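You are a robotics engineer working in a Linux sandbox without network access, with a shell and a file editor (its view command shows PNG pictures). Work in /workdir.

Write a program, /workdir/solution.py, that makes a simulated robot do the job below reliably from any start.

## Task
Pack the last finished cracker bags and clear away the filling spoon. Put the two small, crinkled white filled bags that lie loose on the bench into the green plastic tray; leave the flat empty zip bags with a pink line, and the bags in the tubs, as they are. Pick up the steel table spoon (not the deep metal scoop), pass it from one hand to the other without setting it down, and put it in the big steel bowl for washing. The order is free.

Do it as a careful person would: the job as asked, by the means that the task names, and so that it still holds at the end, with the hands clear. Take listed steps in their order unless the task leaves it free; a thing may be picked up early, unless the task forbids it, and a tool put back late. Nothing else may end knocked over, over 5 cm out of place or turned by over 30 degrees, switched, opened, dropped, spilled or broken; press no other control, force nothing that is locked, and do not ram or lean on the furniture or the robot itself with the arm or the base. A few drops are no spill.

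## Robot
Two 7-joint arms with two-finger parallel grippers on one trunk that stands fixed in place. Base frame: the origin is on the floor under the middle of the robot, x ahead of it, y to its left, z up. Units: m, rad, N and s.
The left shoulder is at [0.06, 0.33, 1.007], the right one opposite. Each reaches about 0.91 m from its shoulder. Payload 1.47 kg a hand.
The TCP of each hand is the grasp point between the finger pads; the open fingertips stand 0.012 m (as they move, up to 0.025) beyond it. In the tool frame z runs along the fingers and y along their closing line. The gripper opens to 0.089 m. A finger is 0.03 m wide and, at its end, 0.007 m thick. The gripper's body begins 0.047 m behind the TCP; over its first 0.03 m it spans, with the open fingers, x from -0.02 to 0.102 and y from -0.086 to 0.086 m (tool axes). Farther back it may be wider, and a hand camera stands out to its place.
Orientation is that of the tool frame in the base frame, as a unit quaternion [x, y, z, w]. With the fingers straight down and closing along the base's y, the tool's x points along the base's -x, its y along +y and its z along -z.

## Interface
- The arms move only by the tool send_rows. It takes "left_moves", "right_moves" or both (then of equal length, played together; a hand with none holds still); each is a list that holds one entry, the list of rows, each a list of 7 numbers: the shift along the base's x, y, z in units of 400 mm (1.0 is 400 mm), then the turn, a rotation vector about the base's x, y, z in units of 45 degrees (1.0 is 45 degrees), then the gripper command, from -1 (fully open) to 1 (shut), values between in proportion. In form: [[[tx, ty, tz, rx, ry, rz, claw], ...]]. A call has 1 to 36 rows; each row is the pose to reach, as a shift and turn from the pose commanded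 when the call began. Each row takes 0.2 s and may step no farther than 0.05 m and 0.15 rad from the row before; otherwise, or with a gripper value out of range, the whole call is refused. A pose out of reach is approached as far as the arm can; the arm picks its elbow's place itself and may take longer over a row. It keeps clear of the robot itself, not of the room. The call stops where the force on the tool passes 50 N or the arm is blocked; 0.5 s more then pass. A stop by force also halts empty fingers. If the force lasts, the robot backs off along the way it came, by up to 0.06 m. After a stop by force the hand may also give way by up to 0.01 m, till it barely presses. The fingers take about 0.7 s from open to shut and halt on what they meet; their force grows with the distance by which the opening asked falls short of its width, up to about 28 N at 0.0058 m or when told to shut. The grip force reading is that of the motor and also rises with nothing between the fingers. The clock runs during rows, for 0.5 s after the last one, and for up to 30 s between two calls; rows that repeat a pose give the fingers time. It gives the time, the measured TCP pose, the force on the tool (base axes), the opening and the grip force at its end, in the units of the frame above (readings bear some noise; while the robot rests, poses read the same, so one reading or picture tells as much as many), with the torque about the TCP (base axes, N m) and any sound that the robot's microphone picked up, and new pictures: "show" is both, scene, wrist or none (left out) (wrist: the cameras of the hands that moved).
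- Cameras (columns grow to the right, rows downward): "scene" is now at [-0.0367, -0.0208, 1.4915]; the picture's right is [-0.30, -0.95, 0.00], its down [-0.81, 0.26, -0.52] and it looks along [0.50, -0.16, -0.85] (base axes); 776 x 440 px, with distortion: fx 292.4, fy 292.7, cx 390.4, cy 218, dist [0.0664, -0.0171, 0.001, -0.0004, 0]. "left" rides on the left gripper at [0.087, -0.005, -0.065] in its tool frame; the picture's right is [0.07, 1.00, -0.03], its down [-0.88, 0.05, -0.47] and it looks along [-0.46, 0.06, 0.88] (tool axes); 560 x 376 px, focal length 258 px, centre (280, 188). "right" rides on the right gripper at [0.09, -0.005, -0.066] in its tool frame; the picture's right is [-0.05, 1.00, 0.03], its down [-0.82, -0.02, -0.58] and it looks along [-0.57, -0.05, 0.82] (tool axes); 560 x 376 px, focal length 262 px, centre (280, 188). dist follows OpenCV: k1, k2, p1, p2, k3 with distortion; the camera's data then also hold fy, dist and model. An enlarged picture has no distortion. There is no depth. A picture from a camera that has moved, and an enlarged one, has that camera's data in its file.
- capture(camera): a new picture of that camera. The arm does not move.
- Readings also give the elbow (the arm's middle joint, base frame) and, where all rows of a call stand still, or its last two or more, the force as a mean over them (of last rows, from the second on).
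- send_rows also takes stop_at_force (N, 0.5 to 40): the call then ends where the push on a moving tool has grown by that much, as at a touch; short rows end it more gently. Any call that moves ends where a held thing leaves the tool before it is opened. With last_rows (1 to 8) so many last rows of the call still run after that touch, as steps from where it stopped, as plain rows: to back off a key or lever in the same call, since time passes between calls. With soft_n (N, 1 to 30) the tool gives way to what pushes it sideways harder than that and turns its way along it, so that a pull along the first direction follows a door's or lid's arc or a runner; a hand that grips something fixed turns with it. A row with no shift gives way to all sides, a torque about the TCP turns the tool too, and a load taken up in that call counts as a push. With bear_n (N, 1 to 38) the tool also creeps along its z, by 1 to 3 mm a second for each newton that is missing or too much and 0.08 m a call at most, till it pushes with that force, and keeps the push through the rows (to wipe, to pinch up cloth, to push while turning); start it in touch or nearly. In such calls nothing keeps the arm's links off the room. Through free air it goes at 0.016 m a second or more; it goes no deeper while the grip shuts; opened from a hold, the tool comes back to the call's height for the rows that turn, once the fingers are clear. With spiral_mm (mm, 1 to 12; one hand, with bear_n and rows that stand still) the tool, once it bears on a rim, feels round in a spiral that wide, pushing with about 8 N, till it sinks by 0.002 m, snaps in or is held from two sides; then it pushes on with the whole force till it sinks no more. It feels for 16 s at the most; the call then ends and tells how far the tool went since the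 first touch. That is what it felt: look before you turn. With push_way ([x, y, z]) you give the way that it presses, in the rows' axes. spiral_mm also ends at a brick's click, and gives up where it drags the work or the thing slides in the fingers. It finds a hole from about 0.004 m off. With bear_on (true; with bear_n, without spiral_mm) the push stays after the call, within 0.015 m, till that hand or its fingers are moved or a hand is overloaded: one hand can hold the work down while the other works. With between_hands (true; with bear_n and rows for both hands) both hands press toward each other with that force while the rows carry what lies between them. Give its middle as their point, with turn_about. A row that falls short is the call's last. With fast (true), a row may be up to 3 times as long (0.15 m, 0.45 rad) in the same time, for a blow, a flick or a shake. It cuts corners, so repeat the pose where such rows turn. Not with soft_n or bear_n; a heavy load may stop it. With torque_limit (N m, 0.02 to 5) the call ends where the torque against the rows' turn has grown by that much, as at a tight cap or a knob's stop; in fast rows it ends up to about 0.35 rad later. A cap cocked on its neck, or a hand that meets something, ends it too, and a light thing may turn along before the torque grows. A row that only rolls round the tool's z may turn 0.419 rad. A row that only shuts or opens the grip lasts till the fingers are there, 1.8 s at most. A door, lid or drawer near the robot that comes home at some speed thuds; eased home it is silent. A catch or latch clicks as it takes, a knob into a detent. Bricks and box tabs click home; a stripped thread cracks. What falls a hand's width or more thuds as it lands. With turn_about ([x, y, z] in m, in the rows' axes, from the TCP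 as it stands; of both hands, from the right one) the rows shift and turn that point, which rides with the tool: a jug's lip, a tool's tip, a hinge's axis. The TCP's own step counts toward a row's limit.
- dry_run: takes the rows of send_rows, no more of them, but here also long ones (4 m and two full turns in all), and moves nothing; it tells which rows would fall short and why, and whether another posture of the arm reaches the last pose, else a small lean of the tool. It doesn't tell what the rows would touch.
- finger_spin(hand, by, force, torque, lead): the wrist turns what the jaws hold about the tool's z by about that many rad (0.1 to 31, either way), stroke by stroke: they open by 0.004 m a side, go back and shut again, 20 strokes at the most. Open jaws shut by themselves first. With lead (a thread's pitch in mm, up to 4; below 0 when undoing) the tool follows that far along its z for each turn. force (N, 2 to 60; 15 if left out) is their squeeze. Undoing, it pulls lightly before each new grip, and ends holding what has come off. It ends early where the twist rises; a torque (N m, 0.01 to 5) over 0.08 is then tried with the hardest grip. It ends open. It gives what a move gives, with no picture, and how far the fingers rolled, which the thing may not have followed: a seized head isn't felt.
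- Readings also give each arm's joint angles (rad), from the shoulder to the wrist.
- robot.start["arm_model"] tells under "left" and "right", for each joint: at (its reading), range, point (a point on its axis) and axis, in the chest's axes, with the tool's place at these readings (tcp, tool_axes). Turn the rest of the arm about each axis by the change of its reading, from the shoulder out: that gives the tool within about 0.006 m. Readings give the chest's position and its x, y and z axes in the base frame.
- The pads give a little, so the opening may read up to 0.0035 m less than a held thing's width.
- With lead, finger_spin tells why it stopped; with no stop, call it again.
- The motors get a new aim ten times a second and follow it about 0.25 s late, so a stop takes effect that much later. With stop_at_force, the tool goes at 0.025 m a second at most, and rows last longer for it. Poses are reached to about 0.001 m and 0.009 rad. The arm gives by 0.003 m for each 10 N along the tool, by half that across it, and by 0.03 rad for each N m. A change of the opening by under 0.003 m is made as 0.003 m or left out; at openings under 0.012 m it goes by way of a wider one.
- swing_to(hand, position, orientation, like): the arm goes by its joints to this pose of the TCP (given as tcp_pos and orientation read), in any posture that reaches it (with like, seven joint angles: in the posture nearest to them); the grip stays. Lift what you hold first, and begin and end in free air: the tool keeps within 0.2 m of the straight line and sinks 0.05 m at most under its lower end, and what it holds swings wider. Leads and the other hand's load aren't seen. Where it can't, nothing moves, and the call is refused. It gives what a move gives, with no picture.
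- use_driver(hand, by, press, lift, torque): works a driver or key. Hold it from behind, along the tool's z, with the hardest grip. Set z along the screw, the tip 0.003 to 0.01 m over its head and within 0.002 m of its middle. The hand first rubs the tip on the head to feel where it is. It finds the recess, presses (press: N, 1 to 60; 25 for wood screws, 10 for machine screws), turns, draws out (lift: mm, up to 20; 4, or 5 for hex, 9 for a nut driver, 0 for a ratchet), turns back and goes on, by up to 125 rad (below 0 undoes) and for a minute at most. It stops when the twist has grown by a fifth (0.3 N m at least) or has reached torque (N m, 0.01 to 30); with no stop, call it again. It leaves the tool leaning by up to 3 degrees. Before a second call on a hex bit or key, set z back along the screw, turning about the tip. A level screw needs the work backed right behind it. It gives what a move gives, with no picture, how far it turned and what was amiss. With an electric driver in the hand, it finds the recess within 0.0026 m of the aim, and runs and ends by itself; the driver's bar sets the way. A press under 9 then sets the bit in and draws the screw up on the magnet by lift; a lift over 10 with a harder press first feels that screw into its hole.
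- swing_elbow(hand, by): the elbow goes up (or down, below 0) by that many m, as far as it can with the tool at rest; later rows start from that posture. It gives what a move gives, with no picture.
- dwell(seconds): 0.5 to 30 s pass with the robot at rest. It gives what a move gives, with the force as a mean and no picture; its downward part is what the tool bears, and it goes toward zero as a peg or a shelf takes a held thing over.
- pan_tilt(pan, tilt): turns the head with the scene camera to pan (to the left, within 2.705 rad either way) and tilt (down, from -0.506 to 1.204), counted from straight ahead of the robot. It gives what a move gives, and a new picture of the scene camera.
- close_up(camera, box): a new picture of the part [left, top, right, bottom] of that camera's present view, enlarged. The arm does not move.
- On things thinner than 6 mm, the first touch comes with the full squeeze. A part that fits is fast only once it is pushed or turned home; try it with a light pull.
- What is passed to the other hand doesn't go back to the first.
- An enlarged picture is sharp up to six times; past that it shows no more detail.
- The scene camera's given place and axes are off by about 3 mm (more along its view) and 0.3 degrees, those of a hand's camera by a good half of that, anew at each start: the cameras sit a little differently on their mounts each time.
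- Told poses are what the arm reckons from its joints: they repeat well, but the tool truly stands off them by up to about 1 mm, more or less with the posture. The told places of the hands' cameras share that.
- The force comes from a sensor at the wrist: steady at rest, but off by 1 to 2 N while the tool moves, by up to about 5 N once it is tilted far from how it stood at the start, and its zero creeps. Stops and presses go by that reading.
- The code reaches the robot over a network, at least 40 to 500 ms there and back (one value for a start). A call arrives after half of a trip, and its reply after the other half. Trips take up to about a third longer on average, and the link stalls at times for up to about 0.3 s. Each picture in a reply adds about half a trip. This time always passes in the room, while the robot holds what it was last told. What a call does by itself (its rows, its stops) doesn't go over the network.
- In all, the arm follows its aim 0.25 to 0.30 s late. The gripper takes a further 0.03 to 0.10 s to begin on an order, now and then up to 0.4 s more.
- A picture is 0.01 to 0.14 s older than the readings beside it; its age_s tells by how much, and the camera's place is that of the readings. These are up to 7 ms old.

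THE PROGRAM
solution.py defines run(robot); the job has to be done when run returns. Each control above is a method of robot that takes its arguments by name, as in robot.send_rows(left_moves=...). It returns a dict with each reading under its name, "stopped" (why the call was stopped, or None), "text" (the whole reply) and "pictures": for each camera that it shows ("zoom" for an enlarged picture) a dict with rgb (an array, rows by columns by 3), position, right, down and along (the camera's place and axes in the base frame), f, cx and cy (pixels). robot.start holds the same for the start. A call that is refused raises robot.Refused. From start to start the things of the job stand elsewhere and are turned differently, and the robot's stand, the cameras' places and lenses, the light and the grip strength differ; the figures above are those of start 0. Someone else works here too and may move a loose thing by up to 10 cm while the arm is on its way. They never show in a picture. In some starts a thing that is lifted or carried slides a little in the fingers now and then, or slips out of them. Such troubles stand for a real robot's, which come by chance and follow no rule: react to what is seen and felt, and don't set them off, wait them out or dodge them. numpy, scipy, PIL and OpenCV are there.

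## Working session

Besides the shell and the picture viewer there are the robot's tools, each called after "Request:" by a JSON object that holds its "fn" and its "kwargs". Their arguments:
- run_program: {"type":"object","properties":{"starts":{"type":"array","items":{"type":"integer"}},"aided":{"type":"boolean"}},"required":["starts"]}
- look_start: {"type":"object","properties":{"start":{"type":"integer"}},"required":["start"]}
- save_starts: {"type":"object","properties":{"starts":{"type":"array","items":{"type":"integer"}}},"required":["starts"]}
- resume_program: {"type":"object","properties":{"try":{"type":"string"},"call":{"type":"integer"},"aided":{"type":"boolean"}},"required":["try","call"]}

Start 0 reads:
time: 0.0
left_tcp_pos: [0.3577, 0.1615, 1.1513]
left_orientation: [-0.002, 1.0, -0.001, -0.001]
left_contact_force: [0.0, 0.0, 0.0]
left_ft_torque: [0.0, 0.0, 0.0]
left_width: 0.0889
left_grasp_force: 0.1
left_joint angles: [1.112, -0.469, -0.419, 1.909, -0.183, 1.665, -2.423]
left_elbow: [0.0389, 0.4199, 1.29]
right_tcp_pos: [0.3376, -0.1978, 1.1252]
right_orientation: [0.0, 1.0, 0.0, 0.0]
right_contact_force: [0.0, 0.0, 0.0]
right_ft_torque: [0.0, 0.0, 0.0]
right_width: 0.0889
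right_grasp_force: 0.1
right_joint angles: [1.056, -0.618, -0.4, 2.082, -0.227, 1.637, -2.431]
right_elbow: [0.014, -0.4532, 1.274]
chest position: [-0.0, 0.0, 1.0072]
chest axes: [[1.0, 0.0, 0.0], [0.0, 1.0, 0.0], [0.0, 0.0, 1.0]]
head pan, tilt: [-0.309, 1.018]
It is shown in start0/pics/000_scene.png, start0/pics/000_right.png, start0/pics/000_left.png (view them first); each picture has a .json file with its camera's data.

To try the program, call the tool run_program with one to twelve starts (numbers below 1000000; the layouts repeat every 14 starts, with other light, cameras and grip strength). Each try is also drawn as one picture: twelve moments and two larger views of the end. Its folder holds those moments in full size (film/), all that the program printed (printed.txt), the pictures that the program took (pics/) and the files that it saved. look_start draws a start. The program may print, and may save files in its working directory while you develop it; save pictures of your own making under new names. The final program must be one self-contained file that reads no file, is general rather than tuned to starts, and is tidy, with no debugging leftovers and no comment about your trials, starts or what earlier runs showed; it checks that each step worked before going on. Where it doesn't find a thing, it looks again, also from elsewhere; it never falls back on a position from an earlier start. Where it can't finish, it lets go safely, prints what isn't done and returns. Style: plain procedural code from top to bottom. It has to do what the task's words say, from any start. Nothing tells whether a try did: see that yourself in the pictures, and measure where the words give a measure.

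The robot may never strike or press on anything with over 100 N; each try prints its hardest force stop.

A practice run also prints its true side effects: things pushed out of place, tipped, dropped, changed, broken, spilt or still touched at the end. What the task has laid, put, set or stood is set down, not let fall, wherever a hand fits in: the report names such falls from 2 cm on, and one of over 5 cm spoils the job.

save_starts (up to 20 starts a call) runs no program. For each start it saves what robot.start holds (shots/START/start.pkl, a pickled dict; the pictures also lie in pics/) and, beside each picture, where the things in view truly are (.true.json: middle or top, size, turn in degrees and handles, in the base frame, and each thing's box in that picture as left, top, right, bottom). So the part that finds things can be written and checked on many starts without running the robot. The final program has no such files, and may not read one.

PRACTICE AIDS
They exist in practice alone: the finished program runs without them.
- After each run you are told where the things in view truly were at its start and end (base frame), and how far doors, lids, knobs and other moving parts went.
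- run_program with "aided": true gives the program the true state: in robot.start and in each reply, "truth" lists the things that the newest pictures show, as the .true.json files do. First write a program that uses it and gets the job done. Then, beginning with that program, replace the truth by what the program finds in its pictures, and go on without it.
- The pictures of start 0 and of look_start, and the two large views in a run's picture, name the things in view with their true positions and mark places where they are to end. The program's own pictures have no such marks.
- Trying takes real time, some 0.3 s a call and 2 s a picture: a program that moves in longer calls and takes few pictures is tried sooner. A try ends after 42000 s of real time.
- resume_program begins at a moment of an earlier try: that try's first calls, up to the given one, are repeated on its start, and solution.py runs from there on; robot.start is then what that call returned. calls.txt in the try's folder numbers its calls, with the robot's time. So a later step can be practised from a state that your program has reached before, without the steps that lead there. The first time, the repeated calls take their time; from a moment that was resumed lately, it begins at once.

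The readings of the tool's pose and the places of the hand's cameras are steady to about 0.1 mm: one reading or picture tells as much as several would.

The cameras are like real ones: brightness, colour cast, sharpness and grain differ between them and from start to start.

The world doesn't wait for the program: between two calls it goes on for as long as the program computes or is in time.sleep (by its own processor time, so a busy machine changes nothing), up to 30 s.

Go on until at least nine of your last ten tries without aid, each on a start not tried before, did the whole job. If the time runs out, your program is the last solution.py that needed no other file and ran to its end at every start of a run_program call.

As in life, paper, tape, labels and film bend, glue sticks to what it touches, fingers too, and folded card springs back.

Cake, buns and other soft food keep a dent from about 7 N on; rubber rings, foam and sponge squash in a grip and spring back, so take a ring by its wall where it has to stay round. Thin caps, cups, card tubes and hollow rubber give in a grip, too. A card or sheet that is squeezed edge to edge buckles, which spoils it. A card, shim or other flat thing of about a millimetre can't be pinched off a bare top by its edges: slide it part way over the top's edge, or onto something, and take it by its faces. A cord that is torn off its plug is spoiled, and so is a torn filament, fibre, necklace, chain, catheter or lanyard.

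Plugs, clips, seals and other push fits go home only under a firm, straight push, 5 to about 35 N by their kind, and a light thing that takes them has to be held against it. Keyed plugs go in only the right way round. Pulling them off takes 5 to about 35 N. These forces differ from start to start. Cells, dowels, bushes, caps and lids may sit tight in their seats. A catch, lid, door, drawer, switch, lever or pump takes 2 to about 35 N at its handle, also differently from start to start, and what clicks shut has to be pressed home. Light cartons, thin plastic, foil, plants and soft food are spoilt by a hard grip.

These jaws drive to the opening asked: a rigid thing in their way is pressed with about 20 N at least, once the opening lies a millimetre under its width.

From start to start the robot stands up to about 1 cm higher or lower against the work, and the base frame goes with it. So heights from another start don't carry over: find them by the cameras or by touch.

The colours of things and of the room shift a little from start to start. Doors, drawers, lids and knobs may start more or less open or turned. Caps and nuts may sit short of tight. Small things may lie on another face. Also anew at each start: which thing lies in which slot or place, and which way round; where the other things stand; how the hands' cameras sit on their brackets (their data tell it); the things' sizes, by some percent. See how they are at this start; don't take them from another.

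```bash
cd /workdir; ls -laR . | head -50; cat start0/pics/*.json; nproc; free -g; python3 -V; python3 -c "import cv2, scipy, numpy; print(cv2.__version__, scipy.__version__, numpy.__version__)"; pip list 2>/dev/null
```

```text
.:
total 16
drwxr-xr-x  4 agent agent 4096 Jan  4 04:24 .
drwxr-xr-x 22 root  root  4096 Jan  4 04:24 ..
drwxr-xr-x  2 agent agent 4096 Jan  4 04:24 pics
drwxr-xr-x  3 agent agent 4096 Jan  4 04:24 start0

./pics:
total 8
drwxr-xr-x 2 agent agent 4096 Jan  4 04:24 .
drwxr-xr-x 4 agent agent 4096 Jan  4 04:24 ..

./start0:
total 12
drwxr-xr-x 3 agent agent 4096 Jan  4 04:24 .
drwxr-xr-x 4 agent agent 4096 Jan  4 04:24 ..
drwxr-xr-x 2 agent agent 4096 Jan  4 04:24 pics

./start0/pics:
total 1184
drwxr-xr-x 2 agent agent   4096 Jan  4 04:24 .
drwxr-xr-x 3 agent agent   4096 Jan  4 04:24 ..
-rw-r--r-- 1 agent agent    198 Jan  1  1970 000_left.json
-rw-r--r-- 1 agent agent 355351 Jan  1  1970 000_left.png
-rw-r--r-- 1 agent agent    199 Jan  1  1970 000_right.json
-rw-r--r-- 1 agent agent 311784 Jan  1  1970 000_right.png
-rw-r--r-- 1 agent agent    275 Jan  1  1970 000_scene.json
-rw-r--r-- 1 agent agent 517142 Jan  1  1970 000_scene.png
{"position": [0.2698, 0.1569, 1.2149], "right": [-0.0759, 0.9966, 0.0315], "down": [0.8836, 0.0526, 0.4653], "along": [0.4621, 0.0632, -0.8845], "f": 258.4, "cx": 280.0, "cy": 188.0, "age_s": 0.037}{"position": [0.2486, -0.2015, 1.1911], "right": [0.0461, 0.9986, -0.0275], "down": [0.8176, -0.0219, 0.5754], "along": [0.574, -0.049, -0.8174], "f": 261.9, "cx": 280.0, "cy": 188.0, "age_s": 0.021}{"position": [-0.0367, -0.0208, 1.4915], "right": [-0.3038, -0.9527, 0.0], "down": [-0.811, 0.2586, -0.5248], "along": [0.5, -0.1594, -0.8512], "f": 292.4, "cx": 390.4, "cy": 218.0, "fy": 292.7, "dist": [0.0664, -0.0171, 0.001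, -0.0004, 0], "model": "radial", "age_s": 0.032}2
               total        used        free      shared  buff/cache   available
Mem:               3           0           3           0           0           3
Swap:              0           0           0
Python 3.13.15
4.12.0 1.16.1 2.3.5
```

View /workdir/start0/pics/000_scene.png

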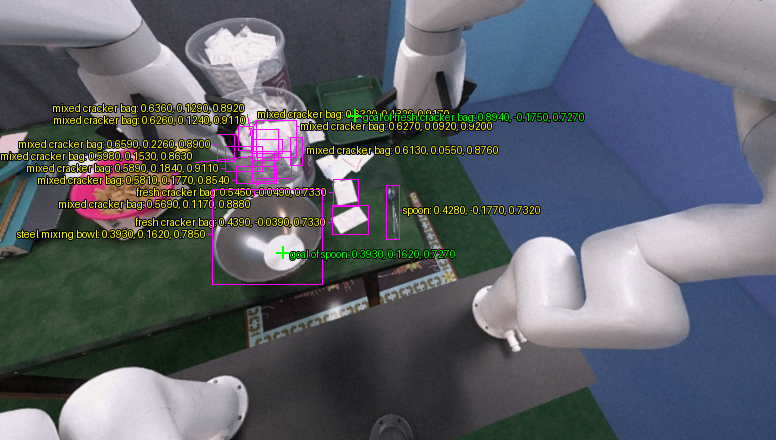

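View /workdir/start0/pics/000_right.png

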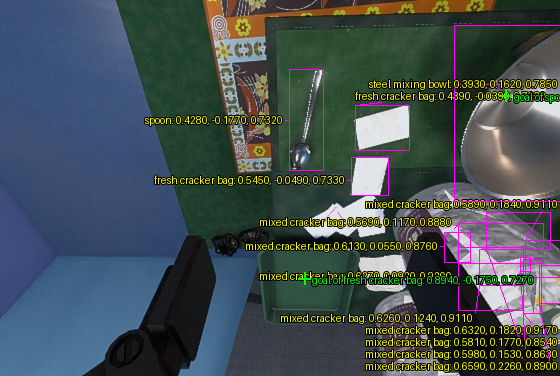

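View /workdir/start0/pics/000_left.png

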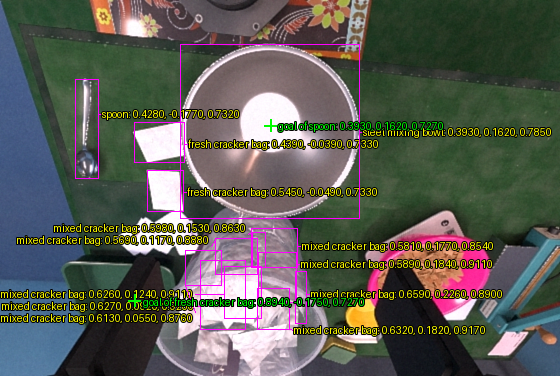

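Request:
{"fn": "save_starts", "kwargs": {"starts": [0,1,2,3,4,5,6,7,8,9,10,11,12,13]}}

```text
shots/0: start.pkl, pics/000_scene.true.json, pics/000_right.true.json, pics/000_left.true.json
shots/1: start.pkl, pics/000_scene.true.json, pics/000_right.true.json, pics/000_left.true.json
shots/2: start.pkl, pics/000_scene.true.json, pics/000_right.true.json, pics/000_left.true.json
shots/3: start.pkl, pics/000_scene.true.json, pics/000_right.true.json, pics/000_left.true.json
shots/4: start.pkl, pics/000_scene.true.json, pics/000_right.true.json, pics/000_left.true.json
shots/5: start.pkl, pics/000_scene.true.json, pics/000_right.true.json, pics/000_left.true.json
shots/6: start.pkl, pics/000_scene.true.json, pics/000_right.true.json, pics/000_left.true.json
shots/7: start.pkl, pics/000_scene.true.json, pics/000_right.true.json, pics/000_left.true.json
shots/8: start.pkl, pics/000_scene.true.json, pics/000_right.true.json, pics/000_left.true.json
shots/9: start.pkl, pics/000_scene.true.json, pics/000_right.true.json, pics/000_left.true.json
shots/10: start.pkl, pics/000_scene.true.json, pics/000_right.true.json, pics/000_left.true.json
shots/11: start.pkl, pics/000_scene.true.json, pics/000_right.true.json, pics/000_left.true.json
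shots/12: start.pkl, pics/000_scene.true.json, pics/000_right.true.json, pics/000_left.true.json
shots/13: start.pkl, pics/000_scene.true.json, pics/000_right.true.json, pics/000_left.true.json
```

```bash
cd /workdir; ls -R shots/0; cat shots/0/pics/000_scene.true.json; echo; python3 -c "
import pickle
s=pickle.load(open('shots/0/start.pkl','rb'))
for k,v in s.items():
    if k=='pictures':
        for c,p in v.items(): print(c,{a:(b if a!='rgb' else b.shape) for a,b in p.items()})
    else: print(k,repr(v))
"
```

```text
shots/0:
pics
start.pkl

shots/0/pics:
000_left.json
000_left.png
000_left.true.json
000_right.json
000_right.png
000_right.true.json
000_scene.json
000_scene.png
000_scene.true.json
{"time_s": 0.0, "things": [{"name": "fresh cracker bag", "centre": [0.439, -0.039, 0.733], "size": [0.062, 0.092, 0.02], "yaw": 15.0, "tilt": 0, "foot_top_z": [0.723, 0.743], "box": [332, 205, 368, 234]}, {"name": "green tray", "top": [0.894, -0.175, 0.727], "size": [0.317, 0.217], "yaw": -1.0}, {"name": "fresh cracker bag", "centre": [0.545, -0.049, 0.733], "size": [0.062, 0.092, 0.02], "yaw": -91.0, "tilt": 0, "foot_top_z": [0.723, 0.743], "box": [333, 179, 358, 206]}, {"name": "spoon", "centre": [0.428, -0.177, 0.732], "size": [0.189, 0.039, 0.018], "yaw": -13.0, "tilt": 0, "foot_top_z": [0.723, 0.74], "handles": [[0.402, -0.171, 0.731]], "box": [386, 185, 399, 239]}, {"name": "mixing bowl", "top": [0.393, 0.162, 0.727], "size": [0.089, 0.089], "yaw": -13.0}, {"name": "mixed cracker bag", "centre": [0.589, 0.184, 0.911], "size": [0.062, 0.092, 0.02], "yaw": -111.0, "tilt": 97, "foot_top_z": [0.861, 0.962], "box": [225, 146, 262, 171]}, {"name": "mixed cracker bag", "centre": [0.569, 0.117, 0.888], "size": [0.062, 0.092, 0.02], "yaw": -78.0, "tilt": 102, "foot_top_z":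 [0.839, 0.938], "box": [257, 151, 291, 178]}, {"name": "mixed cracker bag", "centre": [0.626, 0.124, 0.911], "size": [0.062, 0.092, 0.02], "yaw": -92.0, "tilt": 21, "foot_top_z": [0.882, 0.94], "box": [252, 129, 278, 160]}, {"name": "mixed cracker bag", "centre": [0.627, 0.092, 0.92], "size": [0.062, 0.092, 0.02], "yaw": 153.0, "tilt": 45, "foot_top_z": [0.88, 0.961], "box": [256, 120, 296, 157]}, {"name": "mixed cracker bag", "centre": [0.632, 0.182, 0.917], "size": [0.062, 0.092, 0.02], "yaw": -172.0, "tilt": 59, "foot_top_z": [0.865, 0.969], "box": [238, 126, 253, 150]}, {"name": "steel mixing bowl", "centre": [0.393, 0.162, 0.785], "size": [0.26, 0.256, 0.125], "yaw": -13.0, "tilt": 0, "foot_top_z": [0.723, 0.848], "box": [212, 189, 322, 284]}, {"name": "mixed cracker bag", "centre": [0.581, 0.177, 0.854], "size": [0.062, 0.092, 0.02], "yaw": -124.0, "tilt": 102, "foot_top_z": [0.799, 0.909], "box": [236, 166, 276, 183]}, {"name": "mixed cracker bag", "centre": [0.598, 0.153, 0.863], "size": [0.062, 0.092, 0.02], "yaw": -80.0, "tilt": 74, "foot_top_z": [0.809, 0.917], "box": [252, 151, 274, 181]}, {"name": "mixed cracker bag", "centre": [0.636, 0.129, 0.892], "size": [0.062, 0.092, 0.02], "yaw": 151.0, "tilt": 13, "foot_top_z": [0.873, 0.91], "box": [251, 139, 282, 153]}, {"name": "mixed cracker bag", "centre": [0.613, 0.055, 0.876], "size": [0.062, 0.092, 0.02], "yaw": -41.0, "tilt": 114, "foot_top_z": [0.824, 0.927], "box": [290, 137, 302, 165]}, {"name": "mixed cracker bag", "centre": [0.659, 0.226, 0.89], "size": [0.062, 0.092, 0.02], "yaw": -168.0, "tilt": 96, "foot_top_z": [0.833, 0.946], "box": [217, 134, 234, 161]}]}
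stopped None
text 'time: 0.0\nleft_tcp_pos: [0.3577, 0.1615, 1.1513]\nleft_orientation: [-0.002, 1.0, -0.001, -0.001]\nleft_contact_force: [0.0, 0.0, 0.0]\nleft_ft_torque: [0.0, 0.0, 0.0]\nleft_width: 0.0889\nleft_grasp_force: 0.1\nleft_joint angles: [1.112, -0.469, -0.419, 1.909, -0.183, 1.665, -2.423]\nleft_elbow: [0.0389, 0.4199, 1.29]\nright_tcp_pos: [0.3376, -0.1978, 1.1252]\nright_orientation: [0.0, 1.0, 0.0, 0.0]\nright_contact_force: [0.0, 0.0, 0.0]\nright_ft_torque: [0.0, 0.0, 0.0]\nright_width: 0.0889\nright_grasp_force: 0.1\nright_joint angles: [1.056, -0.618, -0.4, 2.082, -0.227, 1.637, -2.431]\nright_elbow: [0.014, -0.4532, 1.274]\nchest position: [-0.0, 0.0, 1.0072]\nchest axes: [[1.0, 0.0, 0.0], [0.0, 1.0, 0.0], [0.0, 0.0, 1.0]]\nhead pan, tilt: [-0.309, 1.018]'
time 0.0
left_tcp_pos [0.3577, 0.1615, 1.1513]
left_orientation [-0.002, 1.0, -0.001, -0.001]
left_contact_force [0.0, 0.0, 0.0]
left_ft_torque [0.0, 0.0, 0.0]
left_width 0.0889
left_grasp_force 0.1
left_joint angles [1.112, -0.469, -0.419, 1.909, -0.183, 1.665, -2.423]
left_elbow [0.0389, 0.4199, 1.29]
right_tcp_pos [0.3376, -0.1978, 1.1252]
right_orientation [0.0, 1.0, 0.0, 0.0]
right_contact_force [0.0, 0.0, 0.0]
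right_ft_torque [0.0, 0.0, 0.0]
right_width 0.0889
right_grasp_force 0.1
right_joint angles [1.056, -0.618, -0.4, 2.082, -0.227, 1.637, -2.431]
right_elbow [0.014, -0.4532, 1.274]
chest position [-0.0, 0.0, 1.0072]
chest axes [[1.0, 0.0, 0.0], [0.0, 1.0, 0.0], [0.0, 0.0, 1.0]]
head pan, tilt [-0.309, 1.018]
scene {'position': array([-0.0367, -0.0208,  1.4915]), 'right': array([-0.3038, -0.9527,  0.    ]), 'down': array([-0.811 ,  0.2586, -0.5248]), 'along': array([ 0.5   , -0.1594, -0.8512]), 'f': 292.4, 'cx': 390.4, 'cy': 218.0, 'fy': 292.7, 'dist': array([ 0.0664, -0.0171,  0.001 , -0.0004,  0.    ]), 'model': 'radial', 'age_s': 0.032, 'rgb': (440, 776, 3)}
right {'position': array([ 0.2486, -0.2015,  1.1911]), 'right': array([ 0.0461,  0.9986, -0.0275]), 'down': array([ 0.8176, -0.0219,  0.5754]), 'along': array([ 0.574 , -0.049 , -0.8174]), 'f': 261.9, 'cx': 280.0, 'cy': 188.0, 'age_s': 0.021, 'rgb': (376, 560, 3)}
left {'position': array([0.2698, 0.1569, 1.2149]), 'right': array([-0.0759,  0.9966,  0.0315]), 'down': array([0.8836, 0.0526, 0.4653]), 'along': array([ 0.4621,  0.0632, -0.8845]), 'f': 258.4, 'cx': 280.0, 'cy': 188.0, 'age_s': 0.037, 'rgb': (376, 560, 3)}
arm_model {'left': {'at': [1.11125, -0.46949, -0.41888, 1.90904, -0.18343, 1.66452, -2.42199], 'range': [[-3.05433, 3.05433], [-2.02458, 2.05949], [-3.05433, 3.05433], [-0.05236, 3.15905], [-3.05433, 3.05433], [-1.65806, 3.10669], [-3.05433, 3.05433]], 'point': [[0.06, 0.33, 0.0], [0.06, 0.33, 0.0], [0.0012, 0.4488, 0.2613], [0.0393, 0.42, 0.283], [0.3006, 0.2117, 0.391], [0.3006, 0.2117, 0.391], [0.3578, 0.1617, 0.2941]], 'axis': [[0.0, 0.0, -1.0], [0.8962, 0.4436, 0.0], [0.2007, -0.4055, -0.8918], [0.6579, 0.7303, -0.184], [-0.7513, 0.6532, -0.094], [0.6563, 0.7545, -0.0024], [0.0013, 0.0021, 1.0]], 'slides':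 [False, False, False, False, False, False, False], 'tcp': [0.3576, 0.1614, 0.1443], 'tool_axes': [[-1.0, -0.0038, 0.0013], [-0.0038, 1.0, -0.0021], [-0.0013, -0.0021, -1.0]]}, 'right': {'at': [1.0561, -0.61802, -0.39898, 2.0827, -0.22707, 1.63712, -2.43194], 'range': [[-3.05433, 3.05433], [-2.02458, 2.05949], [-3.05433, 3.05433], [-0.05236, 3.15905], [-3.05433, 3.05433], [-1.65806, 3.10669], [-3.05433, 3.05433]], 'point': [[0.06, -0.33, 0.0], [0.06, -0.33, 0.0], [-0.0236, -0.4778, 0.2388], [0.0136, -0.4535, 0.2668], [0.2804, -0.2473, 0.3648], [0.2804, -0.2473, 0.3648], [0.338, -0.1977, 0.2678]], 'axis': [[0.0, 0.0, 1.0], [-0.8704, 0.4923, 0.0], [-0.2852, -0.5043, 0.815], [-0.6463, 0.7292, 0.225], [0.7568, 0.6503, 0.0662], [-0.6518, 0.7584, 0.0005], [-0.0004, 0.0003, -1.0]], 'slides': [False, False, False, False, False, False, False], 'tcp': [0.3379, -0.1977, 0.118], 'tool_axes': [[-1.0, -0.0003, 0.0004], [-0.0003, 1.0, 0.0003], [-0.0004, 0.0003, -1.0]]}}
```

```bash
cd /workdir; python3 -c "
import json,pickle,glob
for s in range(14):
    st=pickle.load(open(f'shots/{s}/start.pkl','rb'))
    print('---',s,st['left_tcp_pos'],st['right_tcp_pos'],st['head pan, tilt'],st['pictures']['scene']['position'],st['pictures']['scene']['f'],st['chest position'])
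    seen=set()
    for c in ['scene','left','right']:
        for t in json.load(open(f'shots/{s}/pics/000_{c}.true.json'))['things']:
            if 'mixed' in t['name']: continue
            k=(t['name'],tuple(t.get('centre',t.get('top'))))
            if k in seen: continue
            seen.add(k)
            print('   ',c,{a:b for a,b in t.items() if a!='box'})
"
python3 -c "
from PIL import Image
for g in range(4):
    ids=[i for i in range(g*4,min(14,g*4+4))]
    im=Image.new('RGB',(776*2,440*2))
    for k,i in enumerate(ids):
        im.paste(Image.open(f'/workdir/shots/{i}/pics/000_scene.png'),((k%2)*776,(k//2)*440))
    im.save(f'/tmp/sc{g}.png')
"
```

```text
--- 0 [0.3577, 0.1615, 1.1513] [0.3376, -0.1978, 1.1252] [-0.309, 1.018] [-0.0367 -0.0208  1.4915] 292.4 [-0.0, 0.0, 1.0072]
    scene {'name': 'fresh cracker bag', 'centre': [0.439, -0.039, 0.733], 'size': [0.062, 0.092, 0.02], 'yaw': 15.0, 'tilt': 0, 'foot_top_z': [0.723, 0.743]}
    scene {'name': 'green tray', 'top': [0.894, -0.175, 0.727], 'size': [0.317, 0.217], 'yaw': -1.0}
    scene {'name': 'fresh cracker bag', 'centre': [0.545, -0.049, 0.733], 'size': [0.062, 0.092, 0.02], 'yaw': -91.0, 'tilt': 0, 'foot_top_z': [0.723, 0.743]}
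    scene {'name': 'spoon', 'centre': [0.428, -0.177, 0.732], 'size': [0.189, 0.039, 0.018], 'yaw': -13.0, 'tilt': 0, 'foot_top_z': [0.723, 0.74], 'handles': [[0.402, -0.171, 0.731]]}
    scene {'name': 'mixing bowl', 'top': [0.393, 0.162, 0.727], 'size': [0.089, 0.089], 'yaw': -13.0}
    scene {'name': 'steel mixing bowl', 'centre': [0.393, 0.162, 0.785], 'size': [0.26, 0.256, 0.125], 'yaw': -13.0, 'tilt': 0, 'foot_top_z': [0.723, 0.848]}
--- 1 [0.3799, 0.0947, 1.1102] [0.4215, -0.1906, 1.0824] [-0.143, 0.773] [-0.021  -0.0117  1.51  ] 324.6 [-0.0001, -0.0001, 1.0071]
    scene {'name': 'fresh cracker bag', 'centre': [0.568, 0.039, 0.726], 'size': [0.062, 0.092, 0.02], 'yaw': 59.0, 'tilt': 0, 'foot_top_z': [0.716, 0.736]}
    scene {'name': 'green tray', 'top': [0.89, -0.469, 0.72], 'size': [0.317, 0.217], 'yaw': -36.0}
    scene {'name': 'fresh cracker bag', 'centre': [0.615, -0.069, 0.726], 'size': [0.062, 0.092, 0.02], 'yaw': 119.0, 'tilt': 0, 'foot_top_z': [0.716, 0.736]}
    scene {'name': 'spoon', 'centre': [0.43, -0.023, 0.725], 'size': [0.189, 0.039, 0.018], 'yaw': 146.0, 'tilt': 0, 'foot_top_z': [0.716, 0.734], 'handles': [[0.452, -0.038, 0.724]]}
    scene {'name': 'mixing bowl', 'top': [0.718, 0.225, 0.72], 'size': [0.089, 0.089], 'yaw': -59.0}
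--- 2 [0.4164, 0.2023, 1.0771] [0.3613, -0.1515, 1.1296] [0.265, 0.831] [-0.0256  0.0207  1.5054] 334.5 [-0.0001, 0.0, 1.007]
    scene {'name': 'fresh cracker bag', 'centre': [0.489, 0.04, 0.724], 'size': [0.062, 0.092, 0.02], 'yaw': 5.0, 'tilt': 0, 'foot_top_z': [0.714, 0.734]}
    scene {'name': 'green tray', 'top': [0.932, -0.165, 0.718], 'size': [0.317, 0.217], 'yaw': 0.0}
    scene {'name': 'fresh cracker bag', 'centre': [0.535, -0.133, 0.724], 'size': [0.062, 0.092, 0.02], 'yaw': 37.0, 'tilt': 0, 'foot_top_z': [0.714, 0.734]}
    scene {'name': 'spoon', 'centre': [0.362, -0.06, 0.723], 'size': [0.189, 0.039, 0.018], 'yaw': -118.0, 'tilt': 0, 'foot_top_z': [0.714, 0.732], 'handles': [[0.374, -0.036, 0.722]]}
    scene {'name': 'mixing bowl', 'top': [0.404, 0.254, 0.718], 'size': [0.089, 0.089], 'yaw': 177.0}
    scene {'name': 'steel mixing bowl', 'centre': [0.404, 0.254, 0.776], 'size': [0.26, 0.256, 0.125], 'yaw': 177.0, 'tilt': 0, 'foot_top_z': [0.714, 0.839]}
--- 3 [0.3905, 0.0308, 1.0939] [0.3795, -0.2641, 1.1125] [-0.592, 0.84] [-0.0366 -0.044   1.5046] 342.7 [-0.0002, -0.0001, 1.0072]
    scene {'name': 'fresh cracker bag', 'centre': [0.364, -0.172, 0.737], 'size': [0.062, 0.092, 0.02], 'yaw': 52.0, 'tilt': 0, 'foot_top_z': [0.727, 0.747]}
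    scene {'name': 'green tray', 'top': [0.933, -0.309, 0.731], 'size': [0.317, 0.217], 'yaw': -177.0}
    scene {'name': 'fresh cracker bag', 'centre': [0.483, -0.198, 0.737], 'size': [0.062, 0.092, 0.02], 'yaw': 85.0, 'tilt': 0, 'foot_top_z': [0.727, 0.747]}
    scene {'name': 'spoon', 'centre': [0.352, -0.273, 0.736], 'size': [0.189, 0.039, 0.018], 'yaw': 9.0, 'tilt': 0, 'foot_top_z': [0.727, 0.745], 'handles': [[0.326, -0.277, 0.735]]}
    scene {'name': 'mixing bowl', 'top': [0.347, 0.083, 0.731], 'size': [0.089, 0.089], 'yaw': 99.0}
--- 4 [0.4396, 0.1448, 1.0645] [0.4114, -0.213, 1.0688] [0.173, 0.881] [-0.0266  0.0132  1.5014] 273.3 [0.0001, 0.0, 1.007]
    scene {'name': 'fresh cracker bag', 'centre': [0.338, -0.017, 0.733], 'size': [0.062, 0.092, 0.02], 'yaw': -60.0, 'tilt': 0, 'foot_top_z': [0.723, 0.743]}
    scene {'name': 'green tray', 'top': [0.911, -0.127, 0.727], 'size': [0.317, 0.217], 'yaw': -5.0}
    scene {'name': 'fresh cracker bag', 'centre': [0.558, -0.033, 0.733], 'size': [0.062, 0.092, 0.02], 'yaw': 89.0, 'tilt': 0, 'foot_top_z': [0.723, 0.743]}
    scene {'name': 'spoon', 'centre': [0.42, -0.106, 0.732], 'size': [0.189, 0.039, 0.018], 'yaw': -180.0, 'tilt': 0, 'foot_top_z': [0.723, 0.741], 'handles': [[0.446, -0.106, 0.731]]}
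    scene {'name': 'mixing bowl', 'top': [0.393, 0.199, 0.727], 'size': [0.089, 0.089], 'yaw': 4.0}
--- 5 [0.4297, 0.1708, 1.0604] [0.3741, -0.1147, 1.1002] [0.365, 0.953] [-0.0342  0.0259  1.4961] 361.2 [-0.0001, 0.0001, 1.007]
    scene {'name': 'fresh cracker bag', 'centre': [0.368, -0.048, 0.726], 'size': [0.062, 0.092, 0.02], 'yaw': 135.0, 'tilt': 0, 'foot_top_z': [0.716, 0.736]}
    scene {'name': 'green tray', 'top': [0.893, -0.125, 0.72], 'size': [0.317, 0.217], 'yaw': 0.0}
    scene {'name': 'fresh cracker bag', 'centre': [0.524, -0.03, 0.726], 'size': [0.062, 0.092, 0.02], 'yaw': 90.0, 'tilt': 0, 'foot_top_z': [0.716, 0.736]}
    scene {'name': 'spoon', 'centre': [0.392, -0.13, 0.725], 'size': [0.189, 0.039, 0.018], 'yaw': 11.0, 'tilt': 0, 'foot_top_z': [0.716, 0.733], 'handles': [[0.366, -0.135, 0.724]]}
    scene {'name': 'mixing bowl', 'top': [0.36, 0.207, 0.72], 'size': [0.089, 0.089], 'yaw': -5.0}
--- 6 [0.3828, 0.0832, 1.1285] [0.3691, -0.2808, 1.1366] [0.005, 1.009] [-3.2900e-02  4.0000e-04  1.4922e+00] 289.6 [-0.0001, -0.0002, 1.0069]
    scene {'name': 'fresh cracker bag', 'centre': [0.417, -0.203, 0.721], 'size': [0.062, 0.092, 0.02], 'yaw': 17.0, 'tilt': 0, 'foot_top_z': [0.711, 0.731]}
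    scene {'name': 'green tray', 'top': [0.907, -0.269, 0.715], 'size': [0.317, 0.217], 'yaw': 176.0}
    scene {'name': 'fresh cracker bag', 'centre': [0.53, -0.255, 0.721], 'size': [0.062, 0.092, 0.02], 'yaw': -90.0, 'tilt': 0, 'foot_top_z': [0.711, 0.731]}
    scene {'name': 'spoon', 'centre': [0.33, -0.133, 0.72], 'size': [0.189, 0.039, 0.018], 'yaw': -91.0, 'tilt': 0, 'foot_top_z': [0.711, 0.729], 'handles': [[0.331, -0.106, 0.72]]}
    scene {'name': 'mixing bowl', 'top': [0.426, 0.15, 0.715], 'size': [0.089, 0.089], 'yaw': -7.0}
    scene {'name': 'steel mixing bowl', 'centre': [0.426, 0.15, 0.774], 'size': [0.26, 0.256, 0.125], 'yaw': -7.0, 'tilt': 0, 'foot_top_z': [0.711, 0.836]}
--- 7 [0.4128, 0.2092, 1.0773] [0.4208, -0.1925, 1.0845] [-0.188, 0.96] [-0.0312 -0.0136  1.4955] 337.8 [-0.0, -0.0002, 1.007]
    scene {'name': 'fresh cracker bag', 'centre': [0.487, 0.094, 0.721], 'size': [0.062, 0.092, 0.02], 'yaw': 61.0, 'tilt': 0, 'foot_top_z': [0.711, 0.731]}
    scene {'name': 'green tray', 'top': [0.885, -0.372, 0.715], 'size': [0.317, 0.217], 'yaw': -34.0}
    scene {'name': 'fresh cracker bag', 'centre': [0.611, 0.022, 0.721], 'size': [0.062, 0.092, 0.02], 'yaw': -127.0, 'tilt': 0, 'foot_top_z': [0.711, 0.731]}
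    scene {'name': 'spoon', 'centre': [0.445, 0.01, 0.72], 'size': [0.189, 0.039, 0.018], 'yaw': -24.0, 'tilt': 0, 'foot_top_z': [0.711, 0.729], 'handles': [[0.421, 0.021, 0.72]]}
    scene {'name': 'mixing bowl', 'top': [0.653, 0.285, 0.715], 'size': [0.089, 0.089], 'yaw': -38.0}
    scene {'name': 'steel mixing bowl', 'centre': [0.653, 0.285, 0.774], 'size': [0.26, 0.256, 0.125], 'yaw': -38.0, 'tilt': 0, 'foot_top_z': [0.711, 0.836]}
    scene {'name': 'empty zip bag', 'centre': [0.666, -0.144, 0.712], 'corners': [[0.7, -0.101, 0.713], [0.638, -0.098, 0.711], [0.632, -0.189, 0.712], [0.694, -0.193, 0.713]], 'top_z': 0.713, 'own_corners': [[0.632, -0.189, 0.712], [0.694, -0.193, 0.713], [0.7, -0.101, 0.713], [0.638, -0.098, 0.711]], 'lies_open': 1.0}
--- 8 [0.3748, 0.1116, 1.1541] [0.4154, -0.2041, 1.0891] [0.25, 0.937] [-0.0309  0.0182  1.4973] 305.6 [0.0001, -0.0001, 1.0069]
    scene {'name': 'fresh cracker bag', 'centre': [0.446, 0.128, 0.735], 'size': [0.062, 0.092, 0.02], 'yaw': 64.0, 'tilt': 0, 'foot_top_z': [0.725, 0.745]}
    scene {'name': 'green tray', 'top': [0.799, -0.337, 0.729], 'size': [0.317, 0.217], 'yaw': -40.0}
    scene {'name': 'fresh cracker bag', 'centre': [0.514, -0.15, 0.735], 'size': [0.062, 0.092, 0.02], 'yaw': 143.0, 'tilt': 0, 'foot_top_z': [0.725, 0.745]}
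    scene {'name': 'spoon', 'centre': [0.354, 0.008, 0.734], 'size': [0.189, 0.039, 0.018], 'yaw': 117.0, 'tilt': 0, 'foot_top_z': [0.725, 0.742], 'handles': [[0.366, -0.015, 0.733]]}
    scene {'name': 'mixing bowl', 'top': [0.65, 0.266, 0.729], 'size': [0.089, 0.089], 'yaw': -42.0}
    scene {'name': 'empty zip bag', 'centre': [0.66, -0.168, 0.725], 'corners': [[0.693, -0.125, 0.726], [0.632, -0.122, 0.725], [0.627, -0.214, 0.726], [0.688, -0.217, 0.726]], 'top_z': 0.727, 'own_corners': [[0.627, -0.214, 0.726], [0.688, -0.217, 0.726], [0.693, -0.125, 0.726], [0.632, -0.122, 0.725]], 'lies_open': 1.0}
    scene {'name': 'empty zip bag', 'centre': [0.665, -0.151, 0.727], 'corners': [[0.689, -0.102, 0.727], [0.628, -0.112, 0.725], [0.641, -0.203, 0.726], [0.703, -0.193, 0.727]], 'top_z': 0.728, 'own_corners': [[0.641, -0.203, 0.726], [0.703, -0.193, 0.727], [0.689, -0.102, 0.727], [0.628, -0.112, 0.725]], 'lies_open': 1.0}
--- 9 [0.3677, 0.1351, 1.0795] [0.4256, -0.1811, 1.081] [0.12, 0.915] [-0.0279  0.009   1.499 ] 273.0 [-0.0001, 0.0002, 1.007]
    scene {'name': 'fresh cracker bag', 'centre': [0.382, -0.052, 0.721], 'size': [0.062, 0.092, 0.02], 'yaw': 66.0, 'tilt': 0, 'foot_top_z': [0.711, 0.731]}
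    scene {'name': 'green tray', 'top': [0.878, -0.164, 0.715], 'size': [0.317, 0.217], 'yaw': 3.0}
    scene {'name': 'fresh cracker bag', 'centre': [0.528, -0.058, 0.721], 'size': [0.062, 0.092, 0.02], 'yaw': -88.0, 'tilt': 0, 'foot_top_z': [0.711, 0.731]}
    scene {'name': 'spoon', 'centre': [0.394, -0.193, 0.72], 'size': [0.189, 0.039, 0.018], 'yaw': -14.0, 'tilt': 0, 'foot_top_z': [0.711, 0.729], 'handles': [[0.369, -0.187, 0.72]]}
    scene {'name': 'mixing bowl', 'top': [0.355, 0.149, 0.715], 'size': [0.089, 0.089], 'yaw': -8.0}
    scene {'name': 'steel mixing bowl', 'centre': [0.355, 0.149, 0.774], 'size': [0.26, 0.256, 0.125], 'yaw': -8.0, 'tilt': 0, 'foot_top_z': [0.711, 0.836]}
--- 10 [0.0686, 0.7306, 1.1523] [0.3186, 0.0345, 1.1762] [0.609, 0.792] [-0.0356  0.0463  1.5084] 277.2 [0.0001, 0.0001, 1.0071]
    scene {'name': 'fresh cracker bag', 'centre': [0.228, 0.648, 0.739], 'size': [0.062, 0.092, 0.02], 'yaw': 93.0, 'tilt': 0, 'foot_top_z': [0.729, 0.749]}
    scene {'name': 'green tray', 'top': [0.581, 0.376, 0.733], 'size': [0.317, 0.217], 'yaw': -41.0}
    scene {'name': 'fresh cracker bag', 'centre': [0.368, 0.693, 0.739], 'size': [0.062, 0.092, 0.02], 'yaw': 72.0, 'tilt': 0, 'foot_top_z': [0.729, 0.749]}
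    scene {'name': 'spoon', 'centre': [0.178, 0.83, 0.738], 'size': [0.189, 0.039, 0.018], 'yaw': 47.0, 'tilt': 0, 'foot_top_z': [0.729, 0.747], 'handles': [[0.16, 0.811, 0.738]]}
--- 11 [0.3618, 0.4595, 1.0845] [0.318, 0.0357, 1.1577] [0.581, 0.887] [-0.0383  0.0419  1.501 ] 307.4 [0.0, -0.0001, 1.0072]
    scene {'name': 'fresh cracker bag', 'centre': [0.446, 0.579, 0.74], 'size': [0.062, 0.092, 0.02], 'yaw': -47.0, 'tilt': 0, 'foot_top_z': [0.73, 0.75]}
    scene {'name': 'green tray', 'top': [0.705, 0.205, 0.734], 'size': [0.317, 0.217], 'yaw': -39.0}
    scene {'name': 'fresh cracker bag', 'centre': [0.488, 0.469, 0.74], 'size': [0.062, 0.092, 0.02], 'yaw': -45.0, 'tilt': 0, 'foot_top_z': [0.73, 0.75]}
    scene {'name': 'spoon', 'centre': [0.286, 0.53, 0.738], 'size': [0.189, 0.039, 0.018], 'yaw': 45.0, 'tilt': 1, 'foot_top_z': [0.729, 0.748], 'handles': [[0.268, 0.511, 0.738]]}
    scene {'name': 'mixing bowl', 'top': [0.542, 0.804, 0.734], 'size': [0.089, 0.089], 'yaw': -52.0}
    scene {'name': 'empty zip bag', 'centre': [0.568, 0.389, 0.732], 'corners': [[0.591, 0.438, 0.732], [0.53, 0.427, 0.73], [0.545, 0.337, 0.731], [0.606, 0.347, 0.732]], 'top_z': 0.733, 'own_corners': [[0.545, 0.337, 0.731], [0.606, 0.347, 0.732], [0.591, 0.438, 0.732], [0.53, 0.427, 0.73]], 'lies_open': 1.0}
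--- 12 [0.398, 0.2362, 1.0699] [0.4445, -0.1289, 1.0537] [0.347, 0.922] [-0.0321  0.0253  1.4984] 264.0 [0.0, -0.0, 1.0072]
    scene {'name': 'fresh cracker bag', 'centre': [0.388, 0.01, 0.723], 'size': [0.062, 0.092, 0.02], 'yaw': 46.0, 'tilt': 0, 'foot_top_z': [0.713, 0.733]}
    scene {'name': 'green tray', 'top': [0.862, -0.097, 0.717], 'size': [0.317, 0.217], 'yaw': 3.0}
    scene {'name': 'fresh cracker bag', 'centre': [0.512, -0.024, 0.723], 'size': [0.062, 0.092, 0.02], 'yaw': 93.0, 'tilt': 0, 'foot_top_z': [0.713, 0.733]}
    scene {'name': 'spoon', 'centre': [0.345, -0.147, 0.722], 'size': [0.189, 0.039, 0.018], 'yaw': 168.0, 'tilt': 0, 'foot_top_z': [0.713, 0.731], 'handles': [[0.37, -0.152, 0.722]]}
    scene {'name': 'mixing bowl', 'top': [0.332, 0.218, 0.717], 'size': [0.089, 0.089], 'yaw': 2.0}
--- 13 [0.4179, 0.2006, 1.074] [0.4413, -0.1404, 1.0546] [-0.127, 0.857] [-0.0248 -0.0099  1.5033] 324.1 [-0.0001, 0.0002, 1.0071]
    scene {'name': 'fresh cracker bag', 'centre': [0.656, 0.099, 0.723], 'size': [0.062, 0.092, 0.02], 'yaw': -76.0, 'tilt': 0, 'foot_top_z': [0.713, 0.733]}
    scene {'name': 'green tray', 'top': [0.928, -0.372, 0.717], 'size': [0.317, 0.217], 'yaw': 142.0}
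    scene {'name': 'fresh cracker bag', 'centre': [0.719, 0.001, 0.723], 'size': [0.062, 0.092, 0.02], 'yaw': 43.0, 'tilt': 0, 'foot_top_z': [0.713, 0.733]}
    scene {'name': 'spoon', 'centre': [0.51, 0.068, 0.722], 'size': [0.189, 0.039, 0.018], 'yaw': -46.0, 'tilt': 0, 'foot_top_z': [0.713, 0.731], 'handles': [[0.492, 0.087, 0.722]]}
```

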